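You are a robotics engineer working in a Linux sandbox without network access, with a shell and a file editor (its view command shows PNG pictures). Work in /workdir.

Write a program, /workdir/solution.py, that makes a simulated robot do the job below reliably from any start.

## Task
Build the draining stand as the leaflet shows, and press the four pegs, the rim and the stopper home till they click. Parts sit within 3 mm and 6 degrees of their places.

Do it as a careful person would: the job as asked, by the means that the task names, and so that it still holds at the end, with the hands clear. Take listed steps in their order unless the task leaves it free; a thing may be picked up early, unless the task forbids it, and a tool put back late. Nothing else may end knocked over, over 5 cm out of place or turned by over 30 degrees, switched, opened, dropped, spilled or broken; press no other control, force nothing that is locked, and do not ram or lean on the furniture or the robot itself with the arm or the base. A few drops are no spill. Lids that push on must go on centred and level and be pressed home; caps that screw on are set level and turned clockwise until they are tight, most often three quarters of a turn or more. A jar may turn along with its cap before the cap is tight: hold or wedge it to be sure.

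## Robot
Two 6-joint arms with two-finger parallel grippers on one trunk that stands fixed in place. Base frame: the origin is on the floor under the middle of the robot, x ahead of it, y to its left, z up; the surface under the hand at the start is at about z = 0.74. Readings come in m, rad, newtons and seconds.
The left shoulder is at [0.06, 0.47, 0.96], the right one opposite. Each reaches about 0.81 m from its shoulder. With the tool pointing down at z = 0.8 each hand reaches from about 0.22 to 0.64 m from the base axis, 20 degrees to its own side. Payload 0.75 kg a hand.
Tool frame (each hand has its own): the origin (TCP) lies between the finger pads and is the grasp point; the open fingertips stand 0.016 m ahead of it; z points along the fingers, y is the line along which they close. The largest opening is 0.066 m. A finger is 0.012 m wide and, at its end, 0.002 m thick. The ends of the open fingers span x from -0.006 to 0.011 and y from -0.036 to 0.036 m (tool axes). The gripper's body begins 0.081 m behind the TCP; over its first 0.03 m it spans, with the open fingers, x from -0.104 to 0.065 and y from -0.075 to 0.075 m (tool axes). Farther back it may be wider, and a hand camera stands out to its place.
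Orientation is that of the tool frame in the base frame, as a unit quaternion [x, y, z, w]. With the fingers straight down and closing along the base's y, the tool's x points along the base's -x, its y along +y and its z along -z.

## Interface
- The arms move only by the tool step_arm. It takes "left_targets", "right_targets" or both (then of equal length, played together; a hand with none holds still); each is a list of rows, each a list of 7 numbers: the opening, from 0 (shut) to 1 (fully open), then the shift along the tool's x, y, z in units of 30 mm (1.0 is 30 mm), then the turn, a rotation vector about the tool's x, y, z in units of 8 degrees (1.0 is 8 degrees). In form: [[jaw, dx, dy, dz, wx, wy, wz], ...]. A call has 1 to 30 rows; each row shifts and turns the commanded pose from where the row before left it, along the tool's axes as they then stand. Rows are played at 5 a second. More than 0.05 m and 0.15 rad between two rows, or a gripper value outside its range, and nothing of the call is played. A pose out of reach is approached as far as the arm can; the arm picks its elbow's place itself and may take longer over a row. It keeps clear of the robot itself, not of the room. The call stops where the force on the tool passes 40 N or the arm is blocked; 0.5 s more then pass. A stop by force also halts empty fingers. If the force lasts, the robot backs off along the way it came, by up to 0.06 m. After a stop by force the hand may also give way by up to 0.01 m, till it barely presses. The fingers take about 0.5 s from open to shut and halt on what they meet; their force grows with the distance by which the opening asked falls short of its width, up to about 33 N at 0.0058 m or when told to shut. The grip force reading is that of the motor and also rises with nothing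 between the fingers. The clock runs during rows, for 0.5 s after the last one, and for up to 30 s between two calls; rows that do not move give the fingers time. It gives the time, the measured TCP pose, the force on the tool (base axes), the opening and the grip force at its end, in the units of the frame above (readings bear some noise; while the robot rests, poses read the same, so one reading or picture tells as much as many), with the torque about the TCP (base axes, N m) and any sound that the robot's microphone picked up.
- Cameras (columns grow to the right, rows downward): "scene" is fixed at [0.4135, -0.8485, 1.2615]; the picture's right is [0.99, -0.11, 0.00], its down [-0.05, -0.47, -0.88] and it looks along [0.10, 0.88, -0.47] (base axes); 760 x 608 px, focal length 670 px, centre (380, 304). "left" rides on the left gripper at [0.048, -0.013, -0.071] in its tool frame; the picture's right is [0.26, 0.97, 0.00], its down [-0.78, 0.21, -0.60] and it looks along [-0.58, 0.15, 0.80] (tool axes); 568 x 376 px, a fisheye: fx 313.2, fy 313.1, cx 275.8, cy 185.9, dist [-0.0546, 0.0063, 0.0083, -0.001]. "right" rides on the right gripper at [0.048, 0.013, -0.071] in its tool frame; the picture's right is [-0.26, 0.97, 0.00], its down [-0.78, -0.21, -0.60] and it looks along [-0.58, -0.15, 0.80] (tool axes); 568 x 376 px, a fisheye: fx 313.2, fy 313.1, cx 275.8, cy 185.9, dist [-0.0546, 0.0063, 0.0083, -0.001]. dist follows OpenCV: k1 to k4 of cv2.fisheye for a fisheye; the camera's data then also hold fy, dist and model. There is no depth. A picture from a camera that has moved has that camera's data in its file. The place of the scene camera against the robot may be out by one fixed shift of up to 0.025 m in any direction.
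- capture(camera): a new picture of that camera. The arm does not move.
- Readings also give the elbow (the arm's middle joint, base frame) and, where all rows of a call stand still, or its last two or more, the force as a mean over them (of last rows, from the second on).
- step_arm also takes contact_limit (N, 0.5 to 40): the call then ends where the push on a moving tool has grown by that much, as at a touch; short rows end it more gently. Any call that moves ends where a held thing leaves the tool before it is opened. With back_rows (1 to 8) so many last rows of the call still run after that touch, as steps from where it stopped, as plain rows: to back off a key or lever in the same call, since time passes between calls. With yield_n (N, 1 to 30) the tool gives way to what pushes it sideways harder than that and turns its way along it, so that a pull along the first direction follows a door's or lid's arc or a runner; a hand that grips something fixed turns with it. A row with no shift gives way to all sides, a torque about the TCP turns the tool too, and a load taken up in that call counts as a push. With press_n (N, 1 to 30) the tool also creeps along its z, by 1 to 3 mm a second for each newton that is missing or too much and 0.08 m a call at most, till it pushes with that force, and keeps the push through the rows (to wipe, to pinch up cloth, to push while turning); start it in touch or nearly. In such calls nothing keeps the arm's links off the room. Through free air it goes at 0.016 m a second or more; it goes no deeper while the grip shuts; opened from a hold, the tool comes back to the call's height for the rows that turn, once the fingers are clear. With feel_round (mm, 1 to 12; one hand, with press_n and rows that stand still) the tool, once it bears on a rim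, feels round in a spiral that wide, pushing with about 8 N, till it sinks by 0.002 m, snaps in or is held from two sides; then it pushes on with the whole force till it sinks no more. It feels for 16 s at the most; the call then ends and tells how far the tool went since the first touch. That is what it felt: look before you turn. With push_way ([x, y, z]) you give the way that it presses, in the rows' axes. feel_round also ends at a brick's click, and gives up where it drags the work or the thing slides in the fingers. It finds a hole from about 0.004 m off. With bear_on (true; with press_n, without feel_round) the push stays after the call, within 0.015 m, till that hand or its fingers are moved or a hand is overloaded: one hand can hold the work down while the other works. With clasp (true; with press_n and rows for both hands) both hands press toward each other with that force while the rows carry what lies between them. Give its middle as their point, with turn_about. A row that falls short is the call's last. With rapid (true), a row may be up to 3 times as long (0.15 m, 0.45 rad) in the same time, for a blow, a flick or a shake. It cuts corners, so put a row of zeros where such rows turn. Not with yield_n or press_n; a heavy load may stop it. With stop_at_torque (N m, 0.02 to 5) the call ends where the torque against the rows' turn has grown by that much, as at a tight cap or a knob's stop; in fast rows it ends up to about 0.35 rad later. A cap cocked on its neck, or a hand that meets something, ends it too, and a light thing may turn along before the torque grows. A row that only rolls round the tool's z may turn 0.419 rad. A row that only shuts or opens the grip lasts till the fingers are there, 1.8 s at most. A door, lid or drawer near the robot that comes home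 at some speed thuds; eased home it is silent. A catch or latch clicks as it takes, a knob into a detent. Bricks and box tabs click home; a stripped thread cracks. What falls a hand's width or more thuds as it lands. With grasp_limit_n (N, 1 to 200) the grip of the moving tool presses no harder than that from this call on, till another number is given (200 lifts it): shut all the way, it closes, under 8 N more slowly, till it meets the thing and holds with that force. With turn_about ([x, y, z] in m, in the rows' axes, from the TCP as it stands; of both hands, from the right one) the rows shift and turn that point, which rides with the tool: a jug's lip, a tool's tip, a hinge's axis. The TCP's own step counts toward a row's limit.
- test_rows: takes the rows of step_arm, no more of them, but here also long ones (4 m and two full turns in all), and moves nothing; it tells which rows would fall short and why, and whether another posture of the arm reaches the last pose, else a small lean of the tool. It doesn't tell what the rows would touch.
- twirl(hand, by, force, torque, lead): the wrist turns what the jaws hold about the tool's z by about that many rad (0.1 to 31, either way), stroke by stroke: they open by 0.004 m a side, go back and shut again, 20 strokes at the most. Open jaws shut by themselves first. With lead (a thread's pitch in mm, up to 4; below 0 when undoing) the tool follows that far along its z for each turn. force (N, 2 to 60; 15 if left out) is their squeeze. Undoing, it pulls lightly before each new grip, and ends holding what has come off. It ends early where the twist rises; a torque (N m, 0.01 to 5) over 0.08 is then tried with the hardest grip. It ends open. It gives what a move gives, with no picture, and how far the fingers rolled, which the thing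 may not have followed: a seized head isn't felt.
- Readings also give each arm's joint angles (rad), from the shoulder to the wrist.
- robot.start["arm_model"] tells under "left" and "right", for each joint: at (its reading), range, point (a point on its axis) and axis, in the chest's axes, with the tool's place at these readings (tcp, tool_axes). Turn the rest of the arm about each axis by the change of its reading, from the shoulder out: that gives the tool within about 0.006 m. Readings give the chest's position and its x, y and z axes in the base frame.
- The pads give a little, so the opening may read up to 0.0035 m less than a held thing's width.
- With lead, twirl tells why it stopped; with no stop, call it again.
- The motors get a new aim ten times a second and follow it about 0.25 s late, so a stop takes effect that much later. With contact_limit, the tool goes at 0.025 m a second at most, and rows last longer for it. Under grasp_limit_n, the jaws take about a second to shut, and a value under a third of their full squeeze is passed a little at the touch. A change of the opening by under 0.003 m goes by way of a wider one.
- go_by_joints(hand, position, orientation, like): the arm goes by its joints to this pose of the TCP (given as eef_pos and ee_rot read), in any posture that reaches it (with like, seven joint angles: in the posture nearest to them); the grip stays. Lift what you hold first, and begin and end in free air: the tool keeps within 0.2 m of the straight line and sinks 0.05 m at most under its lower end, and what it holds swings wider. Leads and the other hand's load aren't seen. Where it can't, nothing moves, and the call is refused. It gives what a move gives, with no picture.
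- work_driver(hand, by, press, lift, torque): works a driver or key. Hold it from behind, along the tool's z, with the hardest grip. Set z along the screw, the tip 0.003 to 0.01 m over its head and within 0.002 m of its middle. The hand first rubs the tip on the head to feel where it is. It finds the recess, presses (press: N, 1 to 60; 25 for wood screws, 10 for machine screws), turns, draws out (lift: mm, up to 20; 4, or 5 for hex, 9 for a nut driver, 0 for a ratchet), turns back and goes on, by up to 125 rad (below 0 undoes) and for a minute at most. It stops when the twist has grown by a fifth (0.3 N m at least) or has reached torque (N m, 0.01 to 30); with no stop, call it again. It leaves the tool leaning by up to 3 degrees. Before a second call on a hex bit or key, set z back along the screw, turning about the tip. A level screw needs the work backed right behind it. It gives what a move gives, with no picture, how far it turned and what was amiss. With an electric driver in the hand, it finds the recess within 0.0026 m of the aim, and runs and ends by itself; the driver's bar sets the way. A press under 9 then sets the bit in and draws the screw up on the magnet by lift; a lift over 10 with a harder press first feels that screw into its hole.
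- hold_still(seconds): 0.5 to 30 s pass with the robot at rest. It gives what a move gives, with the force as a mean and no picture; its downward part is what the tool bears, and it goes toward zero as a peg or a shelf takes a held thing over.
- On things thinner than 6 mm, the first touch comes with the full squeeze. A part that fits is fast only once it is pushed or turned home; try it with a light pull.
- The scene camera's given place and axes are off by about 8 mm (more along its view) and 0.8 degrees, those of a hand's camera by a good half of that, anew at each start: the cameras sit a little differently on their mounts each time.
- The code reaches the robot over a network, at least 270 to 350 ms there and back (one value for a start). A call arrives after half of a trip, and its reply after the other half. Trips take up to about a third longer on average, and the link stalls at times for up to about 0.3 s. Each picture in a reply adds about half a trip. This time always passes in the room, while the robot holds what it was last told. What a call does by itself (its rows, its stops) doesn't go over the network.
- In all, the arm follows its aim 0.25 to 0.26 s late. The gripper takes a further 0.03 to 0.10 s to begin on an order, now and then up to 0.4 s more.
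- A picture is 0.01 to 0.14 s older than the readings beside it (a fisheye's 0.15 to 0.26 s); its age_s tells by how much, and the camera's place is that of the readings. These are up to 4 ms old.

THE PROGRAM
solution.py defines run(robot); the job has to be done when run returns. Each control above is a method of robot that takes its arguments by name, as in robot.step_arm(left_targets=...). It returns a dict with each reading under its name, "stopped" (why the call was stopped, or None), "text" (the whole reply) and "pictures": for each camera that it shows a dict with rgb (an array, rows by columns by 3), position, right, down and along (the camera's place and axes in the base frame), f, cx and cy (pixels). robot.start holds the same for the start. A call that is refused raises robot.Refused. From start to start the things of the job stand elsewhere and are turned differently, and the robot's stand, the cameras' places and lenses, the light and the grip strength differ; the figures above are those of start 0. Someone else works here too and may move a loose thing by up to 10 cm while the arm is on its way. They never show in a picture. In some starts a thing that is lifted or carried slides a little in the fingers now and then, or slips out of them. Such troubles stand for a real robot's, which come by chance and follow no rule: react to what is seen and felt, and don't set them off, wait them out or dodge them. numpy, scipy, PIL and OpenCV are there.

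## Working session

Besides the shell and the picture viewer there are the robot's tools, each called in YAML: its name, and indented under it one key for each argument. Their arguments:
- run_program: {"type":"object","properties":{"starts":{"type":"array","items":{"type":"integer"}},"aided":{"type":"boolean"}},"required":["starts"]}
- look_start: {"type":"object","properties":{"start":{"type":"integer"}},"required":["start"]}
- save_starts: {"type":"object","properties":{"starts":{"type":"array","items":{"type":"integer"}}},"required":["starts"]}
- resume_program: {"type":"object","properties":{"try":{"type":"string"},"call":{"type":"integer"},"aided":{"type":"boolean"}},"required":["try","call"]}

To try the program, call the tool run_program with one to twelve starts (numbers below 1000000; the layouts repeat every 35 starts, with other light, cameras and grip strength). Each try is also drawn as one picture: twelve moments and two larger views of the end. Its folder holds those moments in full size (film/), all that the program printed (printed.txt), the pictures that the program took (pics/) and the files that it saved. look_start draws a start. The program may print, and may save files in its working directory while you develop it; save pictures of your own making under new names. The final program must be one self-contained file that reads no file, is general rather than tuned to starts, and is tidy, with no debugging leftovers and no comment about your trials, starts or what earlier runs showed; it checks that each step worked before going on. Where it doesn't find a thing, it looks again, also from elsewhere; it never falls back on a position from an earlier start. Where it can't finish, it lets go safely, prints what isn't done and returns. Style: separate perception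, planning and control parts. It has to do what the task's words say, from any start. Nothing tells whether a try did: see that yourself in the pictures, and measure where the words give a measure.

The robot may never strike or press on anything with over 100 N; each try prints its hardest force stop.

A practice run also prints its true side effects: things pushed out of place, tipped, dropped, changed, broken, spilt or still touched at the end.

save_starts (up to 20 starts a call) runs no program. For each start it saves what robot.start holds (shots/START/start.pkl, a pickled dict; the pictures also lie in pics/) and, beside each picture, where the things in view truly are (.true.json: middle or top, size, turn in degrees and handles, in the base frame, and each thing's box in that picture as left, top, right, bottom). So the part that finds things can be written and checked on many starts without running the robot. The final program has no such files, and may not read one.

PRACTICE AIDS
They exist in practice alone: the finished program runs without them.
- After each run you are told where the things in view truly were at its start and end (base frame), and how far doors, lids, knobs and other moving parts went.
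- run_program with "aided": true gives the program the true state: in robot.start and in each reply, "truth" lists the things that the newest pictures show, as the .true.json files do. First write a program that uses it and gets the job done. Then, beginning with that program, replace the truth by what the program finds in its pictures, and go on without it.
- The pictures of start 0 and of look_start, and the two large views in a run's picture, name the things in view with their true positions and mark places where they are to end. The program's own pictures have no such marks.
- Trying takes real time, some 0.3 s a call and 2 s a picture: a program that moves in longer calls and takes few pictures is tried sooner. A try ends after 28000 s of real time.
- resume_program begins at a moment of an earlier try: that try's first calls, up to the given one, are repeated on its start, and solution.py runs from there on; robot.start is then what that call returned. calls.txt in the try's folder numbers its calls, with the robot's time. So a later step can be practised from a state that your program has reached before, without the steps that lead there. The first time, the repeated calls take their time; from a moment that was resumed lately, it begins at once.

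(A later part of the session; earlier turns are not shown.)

```bash
cd /workdir; cat src/g_scene.py
```

```text
from f_kinematics import *  # DEV
# ======================================================================================
# Perception, part 3: one Kalman filter over the errors of both arms and the poses of all things.
# ======================================================================================

FIT_NOISE = scatter(0.08 * MM, 0.06 * DEG)      # what no single picture can tell better
SLACK = np.array([1.2, 1.5, 1.5, 2.0, 2.0, 2.0]) * 1e-3     # rad: joint errors that the arm model misses
SLACK_RANGE = 0.35                              # rad of travel over which they change
USUAL_LOADS = np.array([0, 0.6, 0.7, 0, 0, 0])


def lying_flat(shift, yaw, rise=0.1 * MM, tilt=0.05 * DEG):
    """The covariance of a thing that rests on a level surface."""
    return scatter((shift, shift, rise), (tilt, tilt, yaw))


class Unknown:
    """Six numbers of the belief: a pose, or a value for each joint."""

    def __init__(self, value, span):
        self.value, self.span = value, span

    def nudge(self, step):
        self.value = nudged(self.value, step) if self.value.ndim == 2 else self.value + step


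class Belief:
    """The covariance of all unknowns. Rows say how a step depends on the steps of all unknowns."""

    def __init__(self):
        self.unknowns, self.covariance = [], np.zeros((0, 0))

    def add(self, value, covariance):
        size = len(self.covariance)
        self.covariance = np.pad(self.covariance, (0, 6))
        self.unknowns.append(Unknown(value, slice(size, size + 6)))
        self.loosen(self.unknowns[-1], covariance)
        return self.unknowns[-1]

    def state(self):
        return self.covariance.copy(), [unknown.value for unknown in self.unknowns]

    def restore(self, state):
        self.covariance = state[0].copy()
        for unknown, value in zip(self.unknowns, state[1]):
            unknown.value = value

    def rows(self, *terms):
        rows = np.zeros((6, len(self.covariance)))
        for unknown, matrix in terms:
            rows[:, unknown.span] += matrix
        return rows

    def spread(self, rows):
        return rows @ self.covariance @ rows.T

    def loosen(self, unknown, covariance, keep=1.0):
        """Keeps a share of an unknown's error and adds a new one."""
        self.covariance[unknown.span] *= keep
        self.covariance[:, unknown.span] *= keep
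        self.covariance[unknown.span, unknown.span] += covariance

    def rewrite(self, unknown, value, rows):
        """Gives an unknown a new meaning, as a function of the others."""
        across, own = rows @ self.covariance, self.spread(rows)
        self.covariance[unknown.span], self.covariance[:, unknown.span] = across, across.T
        self.covariance[unknown.span, unknown.span] = own
        unknown.value = value

    def learn(self, rows, information, evidence, noise):
        """Takes in a measurement of a step, given as its information matrix and vector."""
        across = self.covariance @ rows.T
        mix = np.linalg.inv(np.eye(6) + information @ (rows @ across + noise))
        change = across @ mix @ evidence
        self.covariance -= across @ mix @ information @ across.T
        self.covariance = (self.covariance + self.covariance.T) / 2
        for unknown in self.unknowns:
            unknown.nudge(change[unknown.span])


class Arm:
    """Where an arm truly is at given readings: its joints' offsets, its stand and its camera's mount."""

    def __init__(self, name, start, belief):
        self.name, self.belief = name, belief
        self.side = 1 if name == "left" else -1
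        self.chain = Chain(start["arm_model"][name], np.array(start["chest position"], float))
        self.lens = Picture(start["pictures"][name])
        self.lens.pose, self.cast = inverse(self.told_tool(start)) @ self.lens.told, np.zeros(2)
        self.lens.block_out(finger_hulls(OPENING))
        self.stand = belief.add(pose(self.chain.shoulder), 0)
        self.offsets, self.sag, self.slack = (belief.add(np.zeros(6), 0) for _ in range(3))
        self.mount = belief.add(self.lens.pose, scatter(4.5 * MM, 0.3 * DEG))
        self.joints, self.gap = self.chain.backward(self.told_tool(start)), OPENING
        self.distrust()

    def distrust(self):
        """Keeps the estimates of the arm's errors but forgets how sure they were."""
        self.belief.loosen(self.stand, scatter(8 * MM, 0.7 * DEG), keep=0)
        self.belief.loosen(self.offsets, np.diag(np.array([25, 25, 25, 45, 45, 45]) ** 2 * 1e-6), keep=0)
        self.belief.loosen(self.sag, np.diag(np.array([1e-3, 15, 15, 15, 15, 1e-3]) ** 2 * 1e-6), keep=0)
        self.belief.loosen(self.slack, np.diag(SLACK ** 2), keep=0)

    def told_tool(self, reading):
        return pose(reading[self.name + "_eef_pos"], Rotation.from_quat(reading[self.name + "_ee_rot"]).as_matrix())

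    def move_to(self, joints):
        keep = np.exp(-norm(joints - self.joints) / SLACK_RANGE)
        self.belief.loosen(self.slack, np.diag(SLACK ** 2) * (1 - keep ** 2), keep)
        self.slack.value = self.slack.value * keep
        self.joints = joints

    def loads(self, joints):
        """How hard gravity turns each joint, between -1 and 1."""
        upper, fore = np.sin(joints[..., 1] + self.chain.crook), np.sin(joints[..., 1] + joints[..., 2])
        roll, pitch, zero = self.chain.sense * joints[..., 3], joints[..., 4], np.zeros_like(upper)
        level = np.cos(joints[..., 1] + joints[..., 2])
        hand = fore * np.cos(pitch) + level * np.sin(pitch) * np.cos(roll)
        return np.stack([zero, 0.55 * upper + 0.35 * fore + 0.1 * hand, 0.75 * fore + 0.25 * hand,
                         -fore * np.sin(pitch) * np.sin(roll), fore * np.cos(pitch) * np.cos(roll) + level * np.sin(pitch), zero], axis=-1)

    def errors(self, joints):
        return self.offsets.value + self.slack.value + self.sag.value * (self.loads(joints) - USUAL_LOADS)

    def footing(self):
        return self.stand.value @ pose(-self.chain.shoulder)

    def links(self, joints):
        """The true elbow, wrist and tool's pose at given readings."""
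        elbow, wrist, tool = self.chain.links(joints + self.errors(joints))
        footing = self.footing()
        return carry(footing, elbow), carry(footing, wrist), footing @ tool

    def tool(self, joints=None):
        return self.links(self.joints if joints is None else joints)[2]

    def camera(self):
        return self.tool() @ self.mount.value

    def solve(self, tools):
        """The readings at which the tool truly is at one pose or many; NaN where it cannot get there."""
        true = self.chain.backward(inverse(self.footing()) @ tools)
        return true - self.errors(true - self.errors(true))

    def tool_rows(self, point):
        """How the tool's step about a point depends on the arm's unknowns."""
        joints = self.joints + self.errors(self.joints)
        turning = lever(self.tool()[:3, 3], point) @ in_axes(self.stand.value[:3, :3]) @ self.chain.jacobian(joints)
        return self.belief.rows((self.stand, lever(self.stand.value[:3, 3], point)), (self.offsets, turning),
                                (self.slack, turning), (self.sag, turning * (self.loads(self.joints) - USUAL_LOADS)))

    def riding_rows(self, unknown, point):
        """The same for a frame that rides on the tool."""
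        tool = self.tool()
        own = lever(carry(tool, unknown.value[:3, 3]), point) @ in_axes(tool[:3, :3])
        return self.tool_rows(point) + self.belief.rows((unknown, own))

    def hulls(self):
        """The gripper and the forearm as convex pieces in the base frame."""
        elbow, wrist, tool = self.links(self.joints)
        cube = corners(30, 30, -30, 30) * MM
        return [carry(tool, hull) for hull in finger_hulls(self.gap) + body_hulls(self.side)] \
            + [np.vstack([cube + wrist, cube + elbow])]


class Thing:
    """A thing of the job. Its unknown is its pose in the base frame or, while it is held, in the tool's."""

    def __init__(self, kind, belief):
        self.kind, self.shape, self.belief = kind, kind.shape, belief
        self.unknown = belief.add(np.eye(4), 0)
        self.found, self.holder, self.rests_on, self.taken_from = False, None, None, np.eye(4)
        self.toppled = False        # whether it has ever been found lying

    @property
    def pose(self):
        return self.holder.tool() @ self.unknown.value if self.holder else self.unknown.value

    @property
    def middle(self):
        return carry(self.pose, self.shape.middle)

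    def rows(self, point):
        if self.holder:
            return self.holder.riding_rows(self.unknown, point)
        return self.belief.rows((self.unknown, lever(self.pose[:3, 3], point)))

    def play(self, covariance, pivot=None, place=None):
        """The covariance of the thing's step from that of a motion about a pivot; a round thing has no spin."""
        place = self.pose if place is None else place
        middle = carry(place, self.shape.middle)
        to_middle, unspun = lever(middle if pivot is None else pivot, middle), np.eye(6)
        if self.kind.folds == 0:
            unspun[3:, 3:] -= 0.99 * np.outer(place[:3, 2], place[:3, 2])
        matrix = lever(middle, place[:3, 3]) @ unspun @ to_middle
        return matrix @ covariance @ matrix.T

    def spin(self, place, angle):
        """The covariance of a turn about its own axis, for a round thing that shows it."""
        axis = np.r_[0, 0, 0, place[:3, 2]] * (self.kind.folds > 2)
        return np.outer(axis, axis) * angle ** 2

    def sliding(self, shift, angle):
        """The covariance of a held thing's step as it slides and turns between the pads."""
        tool = self.holder.tool()
        axes = in_axes(tool[:3, :3])
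        return self.play(axes @ scatter(np.array([1, 0.1, 1]) * shift, np.array([0.35, 1, 0.35]) * angle) @ axes.T, carry(tool, PINCH))

    def doubts(self):
        """Ever wider covariances of a step that the thing may have made unseen."""
        if self.holder:
            return [self.sliding(3 * MM, 6 * DEG), self.sliding(8 * MM, 18 * DEG)]
        if self.kind in CARRIERS:
            return [lying_flat(4 * MM, 2 * DEG), lying_flat(14 * MM, 4 * DEG), lying_flat(40 * MM, 2 * DEG)]
        if self.rests_on:
            return [self.play(scatter(2 * MM, 3 * DEG))]
        return [self.play(lying_flat(4 * MM, 6 * DEG, 1.5 * MM, 2 * DEG)) + self.spin(self.pose, 5 * DEG),
                self.play(lying_flat(12 * MM, 20 * DEG, 3 * MM, 4 * DEG)) + self.spin(self.pose, 7 * DEG)]

    def expect(self, place, covariance, beside=None):
        """Starts afresh from a pose, which may be known only against another thing."""
        self.found, self.holder, self.rests_on = True, None, None
        self.belief.rewrite(self.unknown, place, beside.rows(place[:3, 3]) if beside else self.belief.rows())
        self.belief.loosen(self.unknown, covariance)

    def attach(self, arm):
        place, tool = self.pose, arm.tool()
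        rows = in_axes(tool[:3, :3].T) @ (self.rows(place[:3, 3]) - arm.tool_rows(place[:3, 3]))
        self.belief.rewrite(self.unknown, inverse(tool) @ place, rows)
        self.holder, self.rests_on, self.taken_from = arm, None, place

    def turn_over(self):
        """Swaps the ends of a thing whose outline is the same either way."""
        old, new = self.unknown.value, self.unknown.value @ pose(2 * self.shape.middle, UPTURNED)
        self.belief.rewrite(self.unknown, new, self.belief.rows((self.unknown, lever(old[:3, 3], new[:3, 3]))))

    def lose(self):
        """Keeps only the place where the thing last was."""
        self.unknown.value = self.pose
        self.found, self.holder, self.rests_on = False, None, None

    def detach(self):
        place = self.pose
        self.belief.rewrite(self.unknown, place, self.rows(place[:3, 3]))
        self.holder = None


@dataclass(eq=False)
class View:
    """A picture with the arm that took it and the readings of both arms at that time."""
    picture: Picture
    arm: Arm
    postures: dict
    fits: dict

    @cached_property
    def blobs(self):
        return Blobs(self.picture)

    def coloured(self, colour):
        """How well each pixel fits a colour; steel is told by its perforations."""
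        return np.minimum(5 * self.blobs.map(STEEL, 4), 1) if colour == STEEL else self.picture.colours[colour]


class Scene:
    """All that is known about the arms and the things."""

    def __init__(self, start):
        belief = self.belief = Belief()
        self.left, self.right = self.arms = [Arm(name, start, belief) for name in ("left", "right")]
        kinds = [BASE, MAT, HOOP_HOLDER, PEG_HOLDER, BAR, SLEEVE, RIM, GRID, STOPPER] + [RAIL] * 2 + [HOOP] * 6 + [PEG] * 4
        self.things = [Thing(kind, belief) for kind in kinds]
        self.base, self.mat, self.hoop_holder, self.peg_holder, self.bar, self.sleeve, self.rim, self.grid, self.stopper = self.things[:9]
        self.rails, self.hoops, self.pegs = self.things[9:11], self.things[11:17], self.things[17:]
        self.holders = [self.hoop_holder, self.peg_holder]
        self.loose_parts = [self.bar, *self.rails, self.sleeve, self.rim, self.grid, self.stopper]
        self.searching, self.noise = True, FIT_NOISE      # while a search is on, things may stand anywhere

    def other(self, arm):
        return self.right if arm is self.left else self.left

    def held(self, arm):
        return next((thing for thing in self.things if thing.holder is arm), None)

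    def free_arms(self):
        return [arm for arm in self.arms if not self.held(arm)]

    def level(self, points):
        """The height of the mat or the table under points."""
        local = np.abs(carry(inverse(self.mat.pose), points))
        on_mat = (local[..., 0] < MAT.shape.high[0]) & (local[..., 1] < MAT.shape.high[1])
        return np.where(on_mat, MAT_TOP, TABLE_TOP)

    def riders(self, thing):
        """A thing and the parts that sit on it."""
        return [thing] + [part for part in self.known() if part.rests_on is thing]

    def stand(self):
        return self.riders(self.base)

    def shake(self, things, covariance, motion=np.eye(4)):
        """Moves things together, and allows for a further step of the first one that takes the others along."""
        spread = np.zeros((len(self.belief.covariance), 6))
        for thing in things:
            if thing.holder:
                spread[thing.unknown.span] = in_axes(thing.holder.tool()[:3, :3].T)
            else:
                self.belief.rewrite(thing.unknown, motion @ thing.pose, in_axes(motion[:3, :3]) @ thing.rows(thing.pose[:3, 3]))
                spread[thing.unknown.span] = lever(things[0].pose[:3, 3], thing.pose[:3, 3])
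        self.belief.covariance += spread @ covariance @ spread.T

    def known(self, *but):
        return [thing for thing in self.things if thing.found and thing not in but]

    @contextmanager
    def without(self, things):
        """Plans as though some known things were not there."""
        for thing in things:
            thing.found = False
        try:
            yield
        finally:
            for thing in things:
                thing.found = True

    @contextmanager
    def search(self):
        self.searching = True
        try:
            yield
        finally:
            self.searching = False

    def bodies(self, *but):
        return [(thing.shape, thing.pose) for thing in self.known(*but)]

    def surroundings(self):
        return [(shape, self.mat.pose) for shape in SURROUNDINGS if self.mat.found]

    def view(self, arm, data):
        return View(Picture(data, arm.cast), arm, {each: (each.joints, each.gap) for each in self.arms}, {})

    def enter(self, view):
        """Puts the arms where they were for a view, and its camera where it is now believed to have been."""
        for arm, (joints, gap) in view.postures.items():
            arm.move_to(joints)
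            arm.gap = gap
        view.picture.pose = view.arm.camera()
        view.picture.block_out([hull for arm in self.arms for hull in arm.hulls()[:6 if arm is view.arm else None]])

    def against_camera(self, view, thing):
        point = thing.pose[:3, 3]
        return thing.rows(point) - view.arm.riding_rows(view.arm.mount, point)

    def fit(self, view, thing, doubt=0):
        """How a thing fits a view that has been entered; nothing is learnt from it yet."""
        view.picture.pose = view.arm.camera()
        covariance = self.belief.spread(self.against_camera(view, thing)) + self.noise + doubt
        return align(view.picture, thing.shape, thing.pose, covariance, self.bodies(thing), view.blobs)

    def accept(self, view, thing, fit):
        evidence = fit.information @ difference(fit.pose, thing.pose) + fit.pull
        self.belief.learn(self.against_camera(view, thing), fit.information, evidence, self.noise)
        view.picture.pose = view.arm.camera()

    def learn_from(self, views, things):
        for view, thing in itertools.product(views, things):
            fit = view.fits[thing] = self.fit(view, thing)
            if convincing(fit):
                self.accept(view, thing, fit)

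    def observe(self, views, *suspects):
        """Learns from all that the views of one moment show, the surest things first; the suspects may have moved."""
        for view in views:
            self.enter(view)
        self.learn_from(views, self.known(*(rider for thing in suspects for rider in self.riders(thing))))
        for thing in suspects:
            if thing is self.stopper and not thing.rests_on:
                self.tell_ends(views, thing)
            self.track(views, thing)
            self.learn_from(views, self.riders(thing))
        for view in views: hook('observed', self, view)  # DEV

    def support(self, views, thing):
        """How many edge samples of a thing and its riders some views bear out, and what share of those on show."""
        return tally([self.fit(view, rider) for view in views for rider in self.riders(thing)])

    def tell_ends(self, views, thing):
        """Turns over a thing with a bore in one end, if some views show that bore at the other end or miss it at this one."""
        def bore():
            return sum(fit.creases for view in views if convincing(fit := self.fit(view, thing, thing.doubts()[0])))

        before = bore()
        thing.turn_over()
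        if bore() < before + 1.9:
            thing.turn_over()
        else: hook('say', f'   TURNED ROUND {before}')  # DEV

    def taken(self, thing, place):
        """Whether a pose of a thing is filled by a known thing that looks like it."""
        points = carry(place, thing.shape.skin[::2])
        return any(np.mean(shape.distance(carry(inverse(other), points)) < 2 * MM) > 0.35
                   for shape, other in self.bodies(thing) if shape.colours & thing.shape.colours)

    def track(self, views, thing):
        """Tries whether a thing has moved by one of ever wider doubts, and keeps what all the views bear out best."""
        before = chosen = self.belief.state()
        found, agreement = self.support(views, thing)
        was, old = (found, agreement), thing.pose  # DEV
        for (wide, doubt), view in itertools.product(enumerate(thing.doubts()), views):
            if found > 12 and agreement > 0.85:
                break
            self.belief.restore(before)
            fit = self.fit(view, thing, doubt)
            if convincing(fit):
                self.shake(self.riders(thing), doubt)
                self.accept(view, thing, fit)
                more, better = self.support(views, thing)
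                if more * better > (1.5 if wide and better < 0.85 else 1.2) * found * agreement + 2:
                    chosen, found, agreement = self.belief.state(), more, better
        self.belief.restore(chosen)
        if chosen is not before: hook('say', f'   MOVED {thing.kind.name} {difference(thing.pose, old) * np.repeat([1e3, 1 / DEG], 3)} {was[0]:.0f} {was[1]:.2f} -> {found:.0f} {agreement:.2f}')  # DEV
        hook('tracked', self, thing, found, agreement)  # DEV

    def shows(self, views, thing):
        """Whether some observed views bear out that a thing is where it is believed to be."""
        agreement = tally([view.fits[rider] for view in views for rider in self.riders(thing)])[1]
        return any(convincing(view.fits[thing]) for view in views) and (thing.kind not in CARRIERS or agreement > 0.55)

    def fit_mount(self, arm, views):
        """Finds the camera's place on the gripper from the outlines of the open fingers."""
        data = dict(views[0].picture.data, rgb=np.median([view.picture.rgb for view in views], axis=0))
        picture = Picture(data)
        picture.colours[BLACK] = ramp(picture.smooth.max(axis=2), 100, 60)
        rows = -self.belief.rows((arm.mount, lever(arm.mount.value[:3, 3], np.zeros(3))))
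        for noise in (scatter(1 * MM, 0.3 * DEG), FIT_NOISE):
            picture.pose = arm.mount.value
            fit = refine(picture, FINGERS, np.eye(4), np.eye(4), self.belief.spread(rows) + FIT_NOISE, (), (45, 30, 18, 10, 5, 3, 2))
            self.belief.learn(rows, fit.information, fit.information @ difference(fit.pose, np.eye(4)) + fit.pull, noise)
        arm.lens.pose = arm.mount.value
        arm.lens.block_out(finger_hulls(OPENING) + finger_hulls(OPENING - 6 * MM))


def convincing(fit):
    return fit is not None and fit.agreement > 0.45 and fit.found > 12 and fit.surprise < 7


def tally(fits):
    """The number of edge samples that some fits found in their places, and their share of all on show."""
    found, shown = (sum(getattr(fit, name) for fit in fits if fit) for name in ("found", "shown"))
    return found, found / max(shown, 1)


def hook(*args):  # DEV
    for f in HOOKS: f(*args)  # DEV
HOOKS = []  # DEV
```

View /workdir/v/s.png

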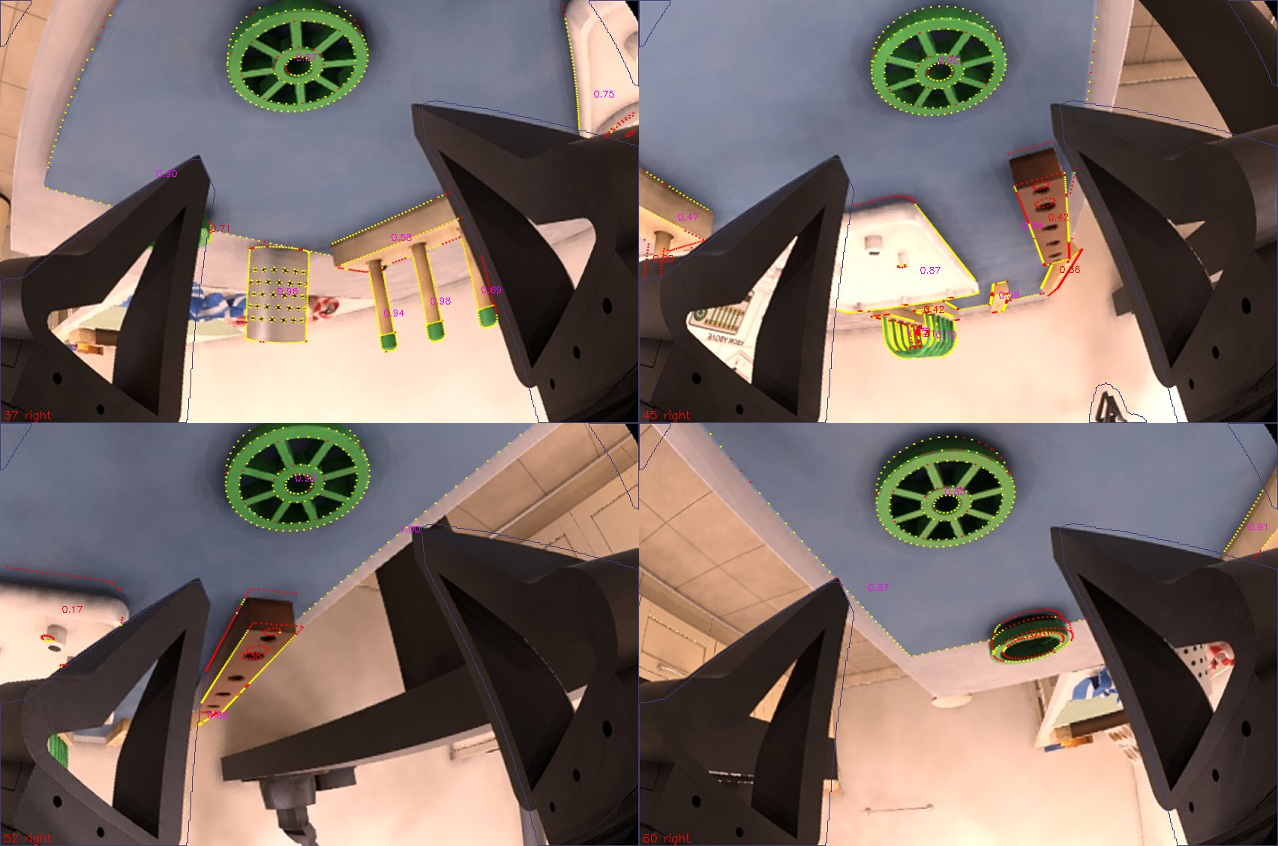

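```bash
cd /workdir; cat src/h_finding.py | sed -n 1,175p; cat dev/rp.py dev/cp.py dev/rec.py
```

```text
from g_scene import *  # DEV
# ======================================================================================
# Perception, part 4: finding the kit with arms that are not yet calibrated, and finding loose things.
# ======================================================================================

TABLE_TINT = (0.0, 0.02)


def lock_on_mat(scene, view):
    """Corrects a rough belief by laying the mat, less the base, over the blue of a picture."""
    scene.enter(view)
    picture, mat = view.picture, scene.mat
    pixels = np.mgrid[4:picture.width:7, 4:picture.height:7].reshape(2, -1).T
    blue, *others = (picture.colours[colour][pixels[:, 1], pixels[:, 0]] for colour in (BLUE, WOOD, BROWN, GREEN, BLACK))
    usable = picture.open_at(pixels) & (np.max(others, axis=0) < 0.3) & (picture.sights(pixels)[:, 2] < -0.35)
    blue, sights, eye = blue[usable], picture.sights(pixels[usable]), picture.pose[:3, 3]
    base_place = inverse(mat.pose) @ scene.base.pose

    def expected(place, width):
        start, ways = carry(inverse(place), eye), sights @ place[:3, :3]

        def outside(shape, frame, z):
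            points = carry(inverse(frame), start + ways * ((z - start[2]) / ways[:, 2])[:, None])
            return (np.abs(points[:, :2]) - shape.high[:2]).max(axis=1)

        inside = np.min([-outside(MAT.shape, np.eye(4), 0)] + [outside(BASE.shape, base_place, z) for z in (0, 17 * MM)], axis=0)
        return 0.5 + 0.5 * np.tanh(inside / width)

    rows, place = scene.against_camera(view, mat), mat.pose
    stiffness = np.linalg.inv(scene.belief.spread(rows) + FIT_NOISE)
    for width in np.repeat([40, 25, 15, 9, 5], 5) * MM:
        now = expected(place, width)
        slope = np.stack([(expected(nudged(place, 1e-5 * step), width) - now) / 1e-5 for step in np.eye(6)], axis=1)
        information = 0.3 * slope.T @ slope
        place = nudged(place, np.linalg.solve(information + stiffness, 0.3 * slope.T @ (blue - now) - stiffness @ difference(place, mat.pose)))
    moved = difference(place, mat.pose)
    scene.belief.learn(rows, information, (information + stiffness) @ moved, scatter(3 * MM, 0.4 * DEG))


def orient_base(scene, views):
    """Tells which way round the base lies, from its cup, spout and studs."""
    base, scores = scene.base, []
    for half_turn in (np.eye(4), flat_pose(0, 0, 0, np.pi)):
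        fits = [align(view.picture, base.shape, base.pose @ half_turn, scatter(2 * MM, 0.5 * DEG), scene.bodies(base)) for view in views]
        scores.append(sum(fit.found for fit in fits if fit))
    if scores[1] > scores[0]:
        base.unknown.value = base.pose @ flat_pose(0, 0, 0, np.pi)


def lay_out_kit(scene):
    """Expects the holders on the mat, and the hoops and pegs in them; the other parts have stood on the mat at first."""
    for part in scene.loose_parts:
        part.unknown.value = scene.mat.pose
    for holder, place, slots, parts in ((scene.hoop_holder, HOOP_HOLDER_PLACE, HOOP_SLOTS, scene.hoops),
                                        (scene.peg_holder, PEG_HOLDER_PLACE, PEG_SLOTS, scene.pegs)):
        holder.expect(scene.mat.pose @ place, lying_flat(5 * MM, 1.5 * DEG), scene.mat)
        for part, slot in zip(parts, slots):
            part.expect(holder.pose @ slot, part.play(lying_flat(0.5 * MM, 0.7 * DEG, 0.3 * MM, 1.2 * DEG), place=holder.pose @ slot), holder)
            part.rests_on = holder


def balance(arm, views):
    """Finds a camera's colour cast: most of what it sees in a survey is the grey of the table."""
    tints = [view.picture.tints()[(arm.lens.blocked == 0) & (view.picture.smooth.min(axis=2) > 40) & (view.picture.smooth.max(axis=2) < 240)]
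             for view in views]
    arm.cast = np.median(np.vstack(tints), axis=0) - TABLE_TINT
    for view in views:
        view.picture.colours = view.picture.classify(arm.cast)


# Each round through the views starts from a share of the first doubt, and trusts a single fit more than the last round did.
CALIBRATION = ((1.0, scatter(3 * MM, 0.6 * DEG), 1), (0.3, scatter(1 * MM, 0.25 * DEG), -1), (0.1, scatter(0.3 * MM, 0.1 * DEG), 1), (0.05, FIT_NOISE, -1))


def calibrate(scene, views):
    """Finds the errors of both arms and the fixed part of the kit from the survey's views; tells how well the worse arm's agree."""
    own_views = {arm: [view for view in views if view.arm is arm] for arm in scene.arms}
    for arm, own in own_views.items():
        scene.fit_mount(arm, own)
        balance(arm, own)
    scene.mat.expect(MAT_PLACE, lying_flat(60 * MM, 3 * DEG))
    scene.base.expect(MAT_PLACE @ BASE_PLACE, lying_flat(12 * MM, 3 * DEG), scene.mat)
    for _ in range(2):
        for arm in scene.arms:
            arm.distrust()
        scene.mat.expect(scene.mat.pose, lying_flat(60 * MM, 3 * DEG))
        scene.base.expect(scene.mat.pose @ BASE_PLACE, lying_flat(12 * MM, 3 * DEG), scene.mat)
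        for view in views:
            lock_on_mat(scene, view)
    lay_out_kit(scene)
    rough = scene.belief.covariance.copy()
    for share, noise, order in CALIBRATION:
        scene.belief.covariance, scene.noise = share * rough, noise
        for view in views[::order]:
            scene.observe([view])
        orient_base(scene, views)
        hook('pass', scene, views)  # DEV
    return min(tally([fit for view in own for fit in view.fits.values()])[1] for own in own_views.values())


CELL = 4 * MM
WORK_AREA = (-0.19, 0.37, -0.62, 0.62)      # the table top round the middle of the mat: x from, to, y from, to
VIEW_NOISE = scatter(0.6 * MM, 0.3 * DEG)


class FloorMap:
    """Where, seen from above, several views agree on a colour that no known thing accounts for."""

    def __init__(self, scene, views, height, by_spots, unsure):
        x0, x1, y0, y1 = WORK_AREA + np.repeat(scene.mat.pose[:2, 3], 2)
        self.cells = np.stack(np.meshgrid(np.arange(x0, x1, CELL), np.arange(y0, y1, CELL), [0.0], indexing="ij"), axis=-1)[:, :, 0]
        self.levels = scene.level(self.cells)
        self.cells[..., 2] = self.levels + height
        points, self.sightings = self.cells.reshape(-1, 3), []
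        for view in views:
            picture, eye = view.picture, view.picture.pose[:3, 3]
            pixels = picture.project(points + (22 * MM * unit((eye - points) * (1, 1, 0.3)) if by_spots else 0))
            shown = np.flatnonzero(picture.open_at(pixels) & (unit(points - eye)[:, 2] < -0.3))
            beyond = points[shown] + (points[shown] - eye) * (height / (eye[2] - points[shown, 2]))[:, None]
            shown = shown[~hidden(scene.bodies(scene.mat, None if by_spots else scene.base, *unsure) + scene.surroundings(), eye, beyond, 3 * MM)]
            weight = np.zeros(len(points))
            weight[shown] = np.linalg.norm(points[shown] - eye, axis=1) ** -3
            self.sightings.append((view, pixels.reshape(self.cells.shape[:2] + (2,)), weight.reshape(self.cells.shape[:2])))

    def evidence(self, colour):
        total, count = 0, 1e-9
        for view, pixels, weight in self.sightings:
            total, count = total + weight * sample(view.coloured(colour), pixels), count + weight
        told = (count > 0.1) & ((colour != WHITE) | (self.levels > TABLE_TOP))
        return np.where(told, total / (count + 8) - 0.3, -0.25).astype(np.float32)


def resting(shape, rotation, x, y, level):
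    """The pose in which a thing, so turned, rests on a level with its middle over a point."""
    middle = rotation @ shape.middle
    return pose((x - middle[0], y - middle[1], level - (shape.skin @ rotation[2]).min()), rotation)


def footprint(shape, rotation):
    flat = (shape.skin - shape.middle) @ rotation[:2].T / CELL
    half = int(shape.size / CELL) + 3
    image = np.zeros((2 * half + 1,) * 2, np.uint8)
    cv2.fillConvexPoly(image, cv2.convexHull(np.rint(flat[:, ::-1] + half).astype(np.int32)), 1)
    return image.astype(np.float32)


def guesses(scene, kind, views, unsure=()):
    """Poses in which a loose thing of a kind may lie, with the covariance of each; the unsure things hide nothing."""
    found = []
    for rest in kind.rests:
        height = np.ptp(kind.shape.skin @ rest[2])
        floor = FloorMap(scene, views, 0.6 * height, kind is SLEEVE, unsure)
        evidence = floor.evidence(kind.colour)
        upright = abs(rest[2, 2]) > 0.9
        period = 2 * np.pi if kind in (HOOP, PEG, STOPPER) and not upright else np.pi
        yaws = [0.0] if kind.round and upright else np.arange(0, period, 7.5 * DEG if kind.shape.size > 0.06 else 30 * DEG)
        prints = [footprint(kind.shape, turn(EZ * yaw) @ rest) for yaw in yaws]
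        scores = np.array([cv2.filter2D(evidence, -1, p, borderType=cv2.BORDER_CONSTANT) / p.sum() for p in prints])
        for _ in range(3):
            _, i, k = np.unravel_index(np.argmax(scores), scores.shape)
            order = np.argsort(-scores[:, i, k])[:1 if kind.shape.size > 0.06 else None]
            for n in order if scores[:, i, k].max() > -0.2 else ():
                x, y = floor.cells[i, k, :2]
                found.append((scores[n, i, k], turn(EZ * yaws[n]) @ rest, x, y))
            near = np.linalg.norm(floor.cells[..., :2] - floor.cells[i, k, :2], axis=-1) < 0.03
            scores[:, near | (cv2.warpAffine(prints[order[0]], np.array([[1., 0, k - len(prints[0]) // 2], [0, 1, i - len(prints[0]) // 2]]), near.shape[::-1]) > 0)] = -1
    best = max((score for score, *_ in found), default=0)
    return [guess for score, rotation, x, y in found if score + 0.3 > 0.6 * (best + 0.3) for guess in supports(scene, kind, rotation, x, y)]


def supports(scene, kind, rotation, x, y):
    """How a thing may rest over a point: flat on the mat or the table, or leaning on the mat's edge."""
    shape = kind.shape
    on_mat = np.mean(scene.level(carry(resting(shape, rotation, x, y, 0), shape.skin)) > TABLE_TOP)
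    local = carry(inverse(scene.mat.pose), (x, y, 0))
"""rp.py RUN:CP:UPTO ...: replays logged replies from a checkpoint with the present code"""
from live import *
import jobs,shutil
for a in sys.argv[1:]:
    run,cp,upto=a.split(':'); d=glob.glob(f'/workdir/runs/{run}*')[0]; R=rec.Replay(d+'/log.pkl',int(upto)); R.n=int(cp); out=f'/tmp/rp_{run}_{cp}'; shutil.rmtree(out,ignore_errors=True); os.makedirs(out)
    txt=open(d+'/say.txt').read(); first=re.search(rf'^{cp} == checkpoint (.*) real',txt,re.M).group(1) if (re:=__import__('re')) else 0
    def job(B):
        todo=[s for s in B.steps() if not s.done]; k=next(i for i,s in enumerate(todo) if s.part.kind.name==first)
        for s in todo[k:]: hook('checkpoint',B,s.part); B.persist(B.mount,s,attempts=9)
    go(R,resume=f'{d}/cp{int(cp):04d}.pkl',job=job,out=out,save=False); print('#',a); print(open(out+'/say.txt').read())
from live import *
def load_cp(run,n=None):
    d=glob.glob(f'/workdir/runs/{run}*')[0]; f=sorted(glob.glob(d+'/cp*.pkl'))[-1] if n is None else f'{d}/cp{n:04d}.pkl'
    return load_state(f,None)
import pickle,cv2,numpy as np,os
class Rec:
    """wraps the robot, logs every reply (pictures as png bytes)"""
    def __init__(s,robot,name='log.pkl'):
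        s.r=robot; s.Refused=robot.Refused; s.start=robot.start; s.f=open(name,'wb'); s.n=0; s.last=[]; s.put('start',{},robot.start)
    def put(s,name,kw,rep):
        rep=dict(rep)
        if rep.get('pictures'): rep['pictures']={k:dict(v,rgb=cv2.imencode('.png',np.asarray(v['rgb']),[cv2.IMWRITE_PNG_COMPRESSION,1])[1]) for k,v in rep['pictures'].items()}
        pickle.dump((name,kw,rep),s.f); s.f.flush()
    def __getattr__(s,name):
        if name.startswith('__'): raise AttributeError(name)
        def call(**kw):
            s.n+=1; s.last=s.last[-1:]+[kw.get('camera')]
            try: rep=getattr(s.r,name)(**kw)
            except s.Refused as e: pickle.dump((name,kw,{'refused':str(e)}),s.f); raise
            s.put(name,kw,rep); return rep
        return call
def read(path):
    f=open(path,'rb'); out=[]
    while True:
        try: out.append(pickle.load(f))
        except EOFError: return out
def unpack(rep):
    rep=dict(rep)
    if rep.get('pictures'): rep['pictures']={k:dict(v,rgb=cv2.imdecode(v['rgb'],1)) for k,v in rep['pictures'].items()}
    return rep
class End(BaseException): pass
class Replay:
    class Refused(Exception): pass
    def __init__(s,path,upto=None):
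        s.log=read(path); s.start=unpack(s.log[0][2]); s.n=0; s.last=[]; s.upto=upto or len(s.log)-1
    def __getattr__(s,name):
        if name.startswith('__'): raise AttributeError(name)
        def call(**kw):
            if s.n>=s.upto: raise End()
            s.n+=1; s.last=s.last[-1:]+[kw.get('camera')]; nm,k,rep=s.log[s.n]
            if nm!=name: print('replay diverged at',s.n,nm,name); raise End()
            if 'refused' in rep: raise s.Refused(rep['refused'])
            return unpack(rep)
        return call
```

```bash
cd /workdir; cat src/d_camera.py src/e_fitting.py; grep -n "FINGERS\|def finger_hulls" -A12 src/c_parts.py | sed -n 1,90p
```

```text
from c_parts import *  # DEV
# ======================================================================================
# Perception, part 1: pictures, colours and edges.
# ======================================================================================


class Picture:
    """One picture of a hand's fisheye camera, with its colour maps and the place of the camera."""

    def __init__(self, data, cast=(0, 0)):
        self.data = data
        self.rgb = np.asarray(data["rgb"])
        self.focal = np.array([data["f"], data.get("fy", data["f"])])
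        self.centre = np.array([data["cx"], data["cy"]]) - 0.5
        self.dist = np.array(data["dist"])
        axes = np.array([data["right"], data["down"], data["along"]]).T
        self.told = pose(data["position"], Rotation.from_matrix(axes).as_matrix())
        self.pose = self.told
        self.height, self.width = self.rgb.shape[:2]
        self.smooth = cv2.GaussianBlur(self.rgb.astype(np.float32), (0, 0), 0.7)
        self.blocked = np.zeros((self.height, self.width), np.uint8)
        self.colours = self.classify(cast)

    def tints(self):
        """By how much each pixel is more red and more blue than it is green."""
        logs = np.log(cv2.GaussianBlur(self.smooth, (0, 0), 0.8) + 6)
        return logs[..., ::2] - logs[..., 1:2]

    def classify(self, cast):
        """How well each pixel fits each colour, from 0 to 1, given the camera's colour cast."""
        red, blue = np.moveaxis(self.tints() - np.float32(cast), -1, 0)
        warm = red - blue
        bright = np.maximum(np.maximum(self.smooth[..., 0], self.smooth[..., 1]), self.smooth[..., 2])
        return {
            GREEN: ramp(-np.maximum(red, blue), 0.14, 0.32),
            WOOD: ramp(warm, 0.13, 0.29) * ramp(red, -0.10, 0.0) * ramp(red, 0.40, 0.26),
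            BROWN: ramp(red, 0.17, 0.28) * ramp(red, 0.7, 0.55),
            WHITE: ramp(np.abs(warm), 0.38, 0.24) * ramp(np.abs(red + blue), 0.45, 0.3) * ramp(bright, 70, 120),
            BLACK: ramp(bright, 72, 44) * ramp(np.abs(warm), 0.42, 0.24) * ramp(red + blue, -0.5, -0.3),
            BLUE: ramp(-warm, 0.16, 0.30) * ramp(-warm, 0.78, 0.64),
            STEEL: ramp(warm, 0.42, 0.28) * ramp(red + blue, -0.45, -0.3),
        }

    @cached_property
    def spots(self):
        """The middles of small dark spots that lie in groups on a grey or bluish ground."""
        shade = np.log(self.smooth[..., 2] + 12)
        lines = (np.ones((1, 11)), np.ones((11, 1)), np.eye(9), np.eye(9)[::-1])
        dips = [cv2.morphologyEx(shade, cv2.MORPH_CLOSE, line.astype(np.uint8)) - shade for line in lines]
        least, most = (cv2.GaussianBlur(pick(dips, axis=0), (0, 0), 0.8) for pick in (np.min, np.max))
        ground = cv2.blur(self.colours[STEEL], (11, 11))
        peaks = (least > 0.06) & (least > 0.35 * most) & (least >= cv2.dilate(least, np.ones((5, 5))))
        rows, columns = np.nonzero(peaks & (ground > 0.9) & (self.blocked == 0))
        spots = np.c_[columns, rows].astype(float)
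        if len(spots) < 6:
            return spots[:0]
        groups = spots[np.argsort(np.linalg.norm(spots[:, None] - spots, axis=2), axis=1)[:, :6]]
        long, wide = np.linalg.svd(groups - groups.mean(axis=1, keepdims=True), compute_uv=False).T
        return spots[(wide > 0.3 * long) & (long < 70)]

    def pixels(self, points):
        """Where points, given in the camera's frame, show."""
        off = np.maximum(np.hypot(points[:, 0], points[:, 1]), 1e-12)
        angle = np.arctan2(off, points[:, 2])
        return points[:, :2] * (self.bend(angle) / off)[:, None] * self.focal + self.centre

    def bend(self, angle):
        square = np.minimum(angle, 1.4) ** 2
        k = self.dist
        return angle * (1 + square * (k[0] + square * (k[1] + square * (k[2] + square * k[3]))))

    def project(self, points):
        return self.pixels(carry(inverse(self.pose), np.atleast_2d(points)))

    def sights(self, pixels):
        """The lines of sight of pixels, in the base frame."""
        flat = (np.atleast_2d(pixels) - self.centre) / self.focal
        off = np.maximum(np.linalg.norm(flat, axis=1), 1e-9)
        table = np.linspace(0, 1.4, 400)
        angle = np.interp(off, self.bend(table), table)
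        return np.c_[flat * (np.sin(angle) / off)[:, None], np.cos(angle)] @ self.pose[:3, :3].T

    def on_level(self, pixels, z):
        """Where the lines of sight of pixels meet the level plane at height z."""
        ways = self.sights(pixels)
        return self.pose[:3, 3] + ways * ((z - self.pose[2, 3]) / np.minimum(ways[:, 2], -1e-3))[:, None]

    def block_out(self, hulls):
        """Marks the pixels behind convex pieces, given by their corners, and those outside the lens's circle."""
        mask = np.zeros_like(self.blocked)
        between = np.linspace(0, 1, 8, endpoint=False)[None, :, None]
        for hull in hulls:
            points = carry(inverse(self.pose), hull)
            if points[:, 2].max() > 0.005:
                points[:, 2] = np.maximum(points[:, 2], 0.002)
                order = cv2.convexHull((points[:, :2] / points[:, 2:]).astype(np.float32), returnPoints=False)[:, 0]
                ways = unit(points[order])
                line = (ways[:, None] * (1 - between) + np.roll(ways, -1, axis=0)[:, None] * between).reshape(-1, 3)
                cv2.fillPoly(mask, [np.rint(self.pixels(line)).astype(np.int32)], 1)
        rows, columns = np.ogrid[:self.height, :self.width]
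        mask[np.hypot(columns - self.centre[0], rows - self.centre[1]) > 1.0 * self.focal[0]] = 1
        self.blocked = cv2.dilate(mask, cv2.getStructuringElement(cv2.MORPH_ELLIPSE, (11, 11)))

    def open_at(self, pixels, border=4):
        """Which pixels lie in the picture and not behind the robot."""
        column, row = np.rint(np.clip(pixels, -1, 1e4)).astype(int).T
        inside = (column >= border) & (column < self.width - border) & (row >= border) & (row < self.height - border)
        inside[inside] = self.blocked[row[inside], column[inside]] == 0
        return inside

    def find_edges(self, pixels, normals, edges, reach):
        """Along each normal, the offset (px) of the best edge of the right kind, and its strength."""
        stride = 0.5 if reach <= 6 else 1.0
        side, half = int(2.5 / stride), int(1 / stride)
        offsets = np.arange(-int(reach / stride) - side - 1, int(reach / stride) + side + 2) * stride
        places = pixels[:, None] + offsets[None, :, None] * normals[:, None]
        along = normals[:, None, ::-1] * (1, -1) * np.where(edges.kind == SPOT, 0.3, 1.0)[:, None, None]
        rgb = sum(sample(self.smooth, places + k * along) for k in (-1, 0, 1)) / 3
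        own = np.zeros(places.shape[:2], np.float32)
        for colour in np.unique(edges.colour):
            own[edges.colour == colour] = sample(self.colours[colour], places[edges.colour == colour])

        def at(values, shift):
            return values[:, side + shift:len(offsets) - side + shift]

        fall = at(rgb, -half) - at(rgb, half)
        level = 25 + 0.5 * (at(rgb, -half) + at(rgb, half)).max(axis=2)
        by_colour = ((edges.kind == OUTLINE) & (edges.colour != WHITE) & (edges.colour != BLACK))[:, None]
        dark = ((edges.kind == OUTLINE) & (edges.colour == BLACK))[:, None]
        steep = np.where(by_colour | (edges.kind == SEAM)[:, None], np.linalg.norm(fall, axis=2),
                         np.maximum(fall.mean(axis=2) * np.where(dark, -1.7, 1.7), 0))
        parting = np.maximum(ramp(at(own, -side) - at(own, side), 0.1, 0.6), 0.4 * ramp(steep / level, 0.2, 0.4))
        gate = at(own, -side) * np.where(by_colour, parting, 1)
        peak = (steep[:, 1:-1] >= steep[:, :-2]) & (steep[:, 1:-1] > steep[:, 2:])
        contrast = (steep / level)[:, 1:-1]
        strength = peak * gate[:, 1:-1] * ramp(contrast, 0.04, 0.18)
        centres = offsets[side + 1:-side - 1]
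        best = np.argmax(strength * (0.4 + np.minimum(contrast, 0.8)) / (1 + (centres / reach) ** 2), axis=1)
        rows = np.arange(len(pixels))
        a, b, c = (steep[rows, best + k] for k in range(3))
        found = centres[best] + stride * 0.5 * (a - c) / np.minimum(a - 2 * b + c, -1e-6) * peak[rows, best]
        return found, strength[rows, best] * self.open_at(pixels + found[:, None] * normals, 2)


def sample(image, pixels):
    """The values of an image at a table of pixels."""
    return cv2.remap(image, pixels.astype(np.float32), None, cv2.INTER_LINEAR, borderMode=cv2.BORDER_REPLICATE)
from d_camera import *  # DEV
# ======================================================================================
# Perception, part 2: laying a shape over a picture until its edges fit.
# ======================================================================================

EDGE_NOISE = 0.7            # px, of one edge sample
OUTLINE_BIAS = 0.25         # px by which blur may swell or shrink a whole outline


def shown_edges(picture, shape, place, others):
    """The edges of a thing that a picture should show, and their share of all that face the camera.

    An outline does not count where something of its own colour lies behind it.
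    """
    eye = picture.pose[:3, 3]
    edges = shape.edges(carry(inverse(place), eye))
    points = carry(place, edges.point)
    keep, sights = picture.open_at(picture.project(points)), unit(points - eye)
    for other, other_place in others:
        if keep.any():
            back, alike = inverse(other_place), (edges.kind[keep] == OUTLINE) & np.isin(edges.colour[keep], list(other.colours))
            ends = points[keep] + np.where(alike, 0.5, -3 * MM)[:, None] * sights[keep]
            keep[keep] = ~other.hides(carry(back, eye), carry(back, ends), -1 * MM if other is MAT.shape else 0.9 * MM)
    return edges[keep], edges.weight[keep].sum() / max(edges.weight.sum(), 1e-9)


class Overlay:
    """Edges as they show in a picture, and how they move there with a step of their thing."""

    def __init__(self, picture, edges, place):
        self.edges = edges
        points = carry(place, edges.point)
        self.pixels = picture.project(points)
        shift = np.stack([(picture.project(points + 1e-5 * axis) - self.pixels) / 1e-5 for axis in np.eye(3)], axis=2)
        self.motion = np.concatenate([shift, np.cross((points - place[:3, 3])[:, None], shift)], axis=2)
        normals = unit(np.einsum("nij,nj->ni", shift, edges.tangent @ place[:3, :3].T))[:, ::-1] * (1, -1)
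        inward = np.einsum("nij,nj->ni", shift, edges.inward @ place[:3, :3].T)
        self.normals = np.where((np.sum(normals * inward, axis=1) > 0)[:, None], -normals, normals)
        self.slope = np.einsum("ni,nij->nj", self.normals, self.motion)

    def doubt(self, covariance):
        """By how many pixels the edges may be off."""
        return float(np.sqrt(np.mean(np.sum(self.slope @ covariance * self.slope, axis=1))))


@dataclass
class Fit:
    """Where a thing fits a picture best, what that tells about its pose, and how well it fits."""
    pose: np.ndarray
    information: np.ndarray
    pull: np.ndarray            # the gradient that the edges still have against the prior
    share: float                # the share of the thing's edges that show
    shown: float                # the number of edge samples that show
    found: float                # the number of those that were found in their places
    surprise: float             # the distance from the prior, in standard deviations
    creases: float              # above zero where its holes and creases are borne out, below where they are missing
    overlay: Overlay  # DEV
    hits: np.ndarray  # DEV

    @property
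    def agreement(self):
        return self.found / self.shown


def merit(fit):
    return fit.found * fit.agreement if fit else 0.0


class Blobs:
    """A picture's colour maps, blurred to several scales, for finding a thing from far off."""

    def __init__(self, picture, maps=None):
        self.picture, self.maps, self.blurred = picture, dict(maps or {}), {}

    def map(self, colour, scale):
        picture = self.picture
        if colour not in self.maps:
            self.maps[colour] = spot_map(picture, picture.spots) if colour == STEEL else picture.colours[colour]
        if (colour, scale) not in self.blurred:
            known = (picture.blocked == 0).astype(np.float32)
            size = (2 * int(scale * 1.2) + 1,) * 2
            total, count = (cv2.blur(cv2.blur(m, size), size) for m in (self.maps[colour] * known, known))
            self.blurred[colour, scale] = total / np.maximum(count, 0.05)
        return self.blurred[colour, scale]

    def scores(self, overlay, steps, scale):
        """How well the outlines fit the colours after each of many steps."""
        edges = overlay.edges
        pixels = overlay.pixels + (steps @ overlay.motion.reshape(-1, 6).T).reshape(len(steps), -1, 2)
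        usable = self.picture.open_at(pixels.reshape(-1, 2)).reshape(pixels.shape[:2])
        response = np.zeros(pixels.shape[:2])
        for colour in np.unique(edges.colour):
            mine = edges.colour == colour
            image, across = self.map(colour, scale), overlay.normals[mine] * (scale + 1.5)
            if colour == STEEL:
                response[:, mine] = sample(image, pixels[:, mine])
            else:
                response[:, mine] = sample(image, pixels[:, mine] - across) - sample(image, pixels[:, mine] + across)
        return np.mean(response * usable, axis=1)


def spot_map(picture, spots):
    image = np.zeros((picture.height, picture.width), np.float32)
    for spot in spots.astype(int):
        cv2.circle(image, tuple(map(int, spot)), 3, 1.0, -1)
    return image


def coarse_overlay(picture, shape, place, others):
    edges, _ = shown_edges(picture, shape, place, others)
    edges = edges[(edges.kind == OUTLINE) | (edges.kind == SPOT)]
    return Overlay(picture, edges[::len(edges) // 130 + 1], place) if len(edges) >= 8 else None


def search(blobs, shape, place, covariance, others):
    """The pose within the prior at which a thing's outline fits the colours best, by annealed sampling."""
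    random = np.random.default_rng(0)
    stiffness, spread, best = np.linalg.inv(covariance), covariance, place
    for _ in range(7):
        overlay = coarse_overlay(blobs.picture, shape, best, others)
        if overlay is None:
            break
        doubt = overlay.doubt(spread)
        scale = 8 if doubt > 14 else 4 if doubt > 6 else 2 if doubt > 2.5 else 1
        steps = random.standard_normal((500, 6)) @ np.linalg.cholesky(spread).T
        steps[0] = 0
        offsets = steps + difference(best, place)
        scores = blobs.scores(overlay, steps, scale)
        scores -= 0.006 * max(scores.max(), 0.05) * np.sum(offsets @ stiffness * offsets, axis=1)
        elite = steps[np.argsort(-scores)[:30]]
        best = nudged(best, elite[:5].mean(axis=0))
        spread = 0.8 * np.cov(elite.T) + 0.1 * spread
        if doubt < 1.5:
            break
    return best


def refine(picture, shape, start, place, covariance, others, reaches):
    """Pulls a thing from a starting pose onto the nearest edges; place and covariance are its prior."""
    stiffness = np.zeros((7, 7))
    stiffness[:6, :6], stiffness[6, 6] = np.linalg.inv(covariance), OUTLINE_BIAS ** -2
    best = start
    for k, reach in enumerate(reaches):
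        if k == 0 or k == len(reaches) - 1 or reaches[k - 1] > 4:
            edges, share = shown_edges(picture, shape, best, others)
            if len(edges) < 8:
                return None
        overlay = Overlay(picture, edges, best)
        offset, strength = picture.find_edges(overlay.pixels, overlay.normals, edges, reach)
        slope = np.c_[overlay.slope, edges.kind == OUTLINE]
        step, prior = np.zeros(7), np.r_[difference(best, place), 0]
        for width in np.maximum(np.array([1, 0.6, 0.4, 0.3]) * reach, 0.9):
            weight = strength * edges.weight / (1 + ((offset - slope @ step) / width) ** 2) ** 2 / max(EDGE_NOISE, reach / 4) ** 2
            information = slope.T @ (slope * weight[:, None])
            step = np.linalg.solve(information + stiffness, slope.T @ (weight * offset) - stiffness @ prior)
        best = nudged(best, step[:6])
    hits = edges.weight * ramp(strength, 0.1, 0.5) * (np.abs(offset - slope @ step) < 1.1)
    information = information[:6, :6] - np.outer(information[6, :6], information[6, :6]) / (information[6, 6] + stiffness[6, 6])
    moved = difference(best, place)
    pull = stiffness[:6, :6] @ moved
    creases = np.sum((hits - 0.4 * edges.weight)[edges.kind == CREASE])
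    return Fit(best, information, pull, share, edges.weight.sum(), hits.sum(), float(np.sqrt(moved @ pull)), creases, overlay, hits)  # DEV
    return Fit(best, information, pull, share, edges.weight.sum(), hits.sum(), float(np.sqrt(moved @ pull)), creases)


def align(picture, shape, place, covariance, others=(), blobs=None):
    """The best fit of a thing in a picture, given its prior; None if too little of it shows."""
    edges, _ = shown_edges(picture, shape, place, others)
    if len(edges) < 8:
        return None
    doubt = Overlay(picture, edges, place).doubt(covariance)
    if doubt < 1.0:
        return refine(picture, shape, place, place, covariance, others, (3, 2))
    fits = [refine(picture, shape, place, place, covariance, others, (8, 5, 3, 2) if doubt > 2 else (5, 3, 2))]
    if doubt > 3 and (doubt > 6 or fits[0] is None or fits[0].agreement < 0.7):
        start = search(blobs or Blobs(picture), shape, place, covariance, others)
        fits.append(refine(picture, shape, start, place, covariance, others, (3, 3, 2, 2) if shape is SLEEVE.shape else (7, 4, 3, 2)))
    return max(fits, key=merit)
231:def finger_hulls(gap):
232-    """Both fingers as the corners of convex pieces, in the tool's frame."""
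233-    middle = [(x, y, -35) for x in (-19.2, 19.1) for y in (5, 24)]
234-    wedge = [(x, y, 15.6) for x in (-1, 8.9) for y in (0, 2)] + middle
235-    angle = np.arange(12) * np.pi / 6
236-    bulge = [(x, y, z) for x, z in (*zip(15 + 13.5 * np.cos(angle), -51.5 + 13.5 * np.sin(angle)), (23.1, -44)) for y in (7, 26.2)]
237-    root = middle + [(x, y, -85) for x in (-30, 20) for y in (7, 26.2)]
238-    return [(np.array(piece) * MM + (0, gap / 2, 0)) * (1, side, 1) for piece in (wedge, bulge, root) for side in (1, -1)]
239-
240-
241-def body_hulls(side):
242-    """The slide, the housing, the motor and the hand's camera; side is 1 for the left hand."""
243-    camera = [(x, (y - 14) * side, z) for x, z in ((65, -80), (52, -69), (54, -93), (24, -84), (24, -90)) for y in (-10, 10)]
--
261:FINGERS = Shape([FingerEdges()], [Block(1, 1, -200, -199)])
```

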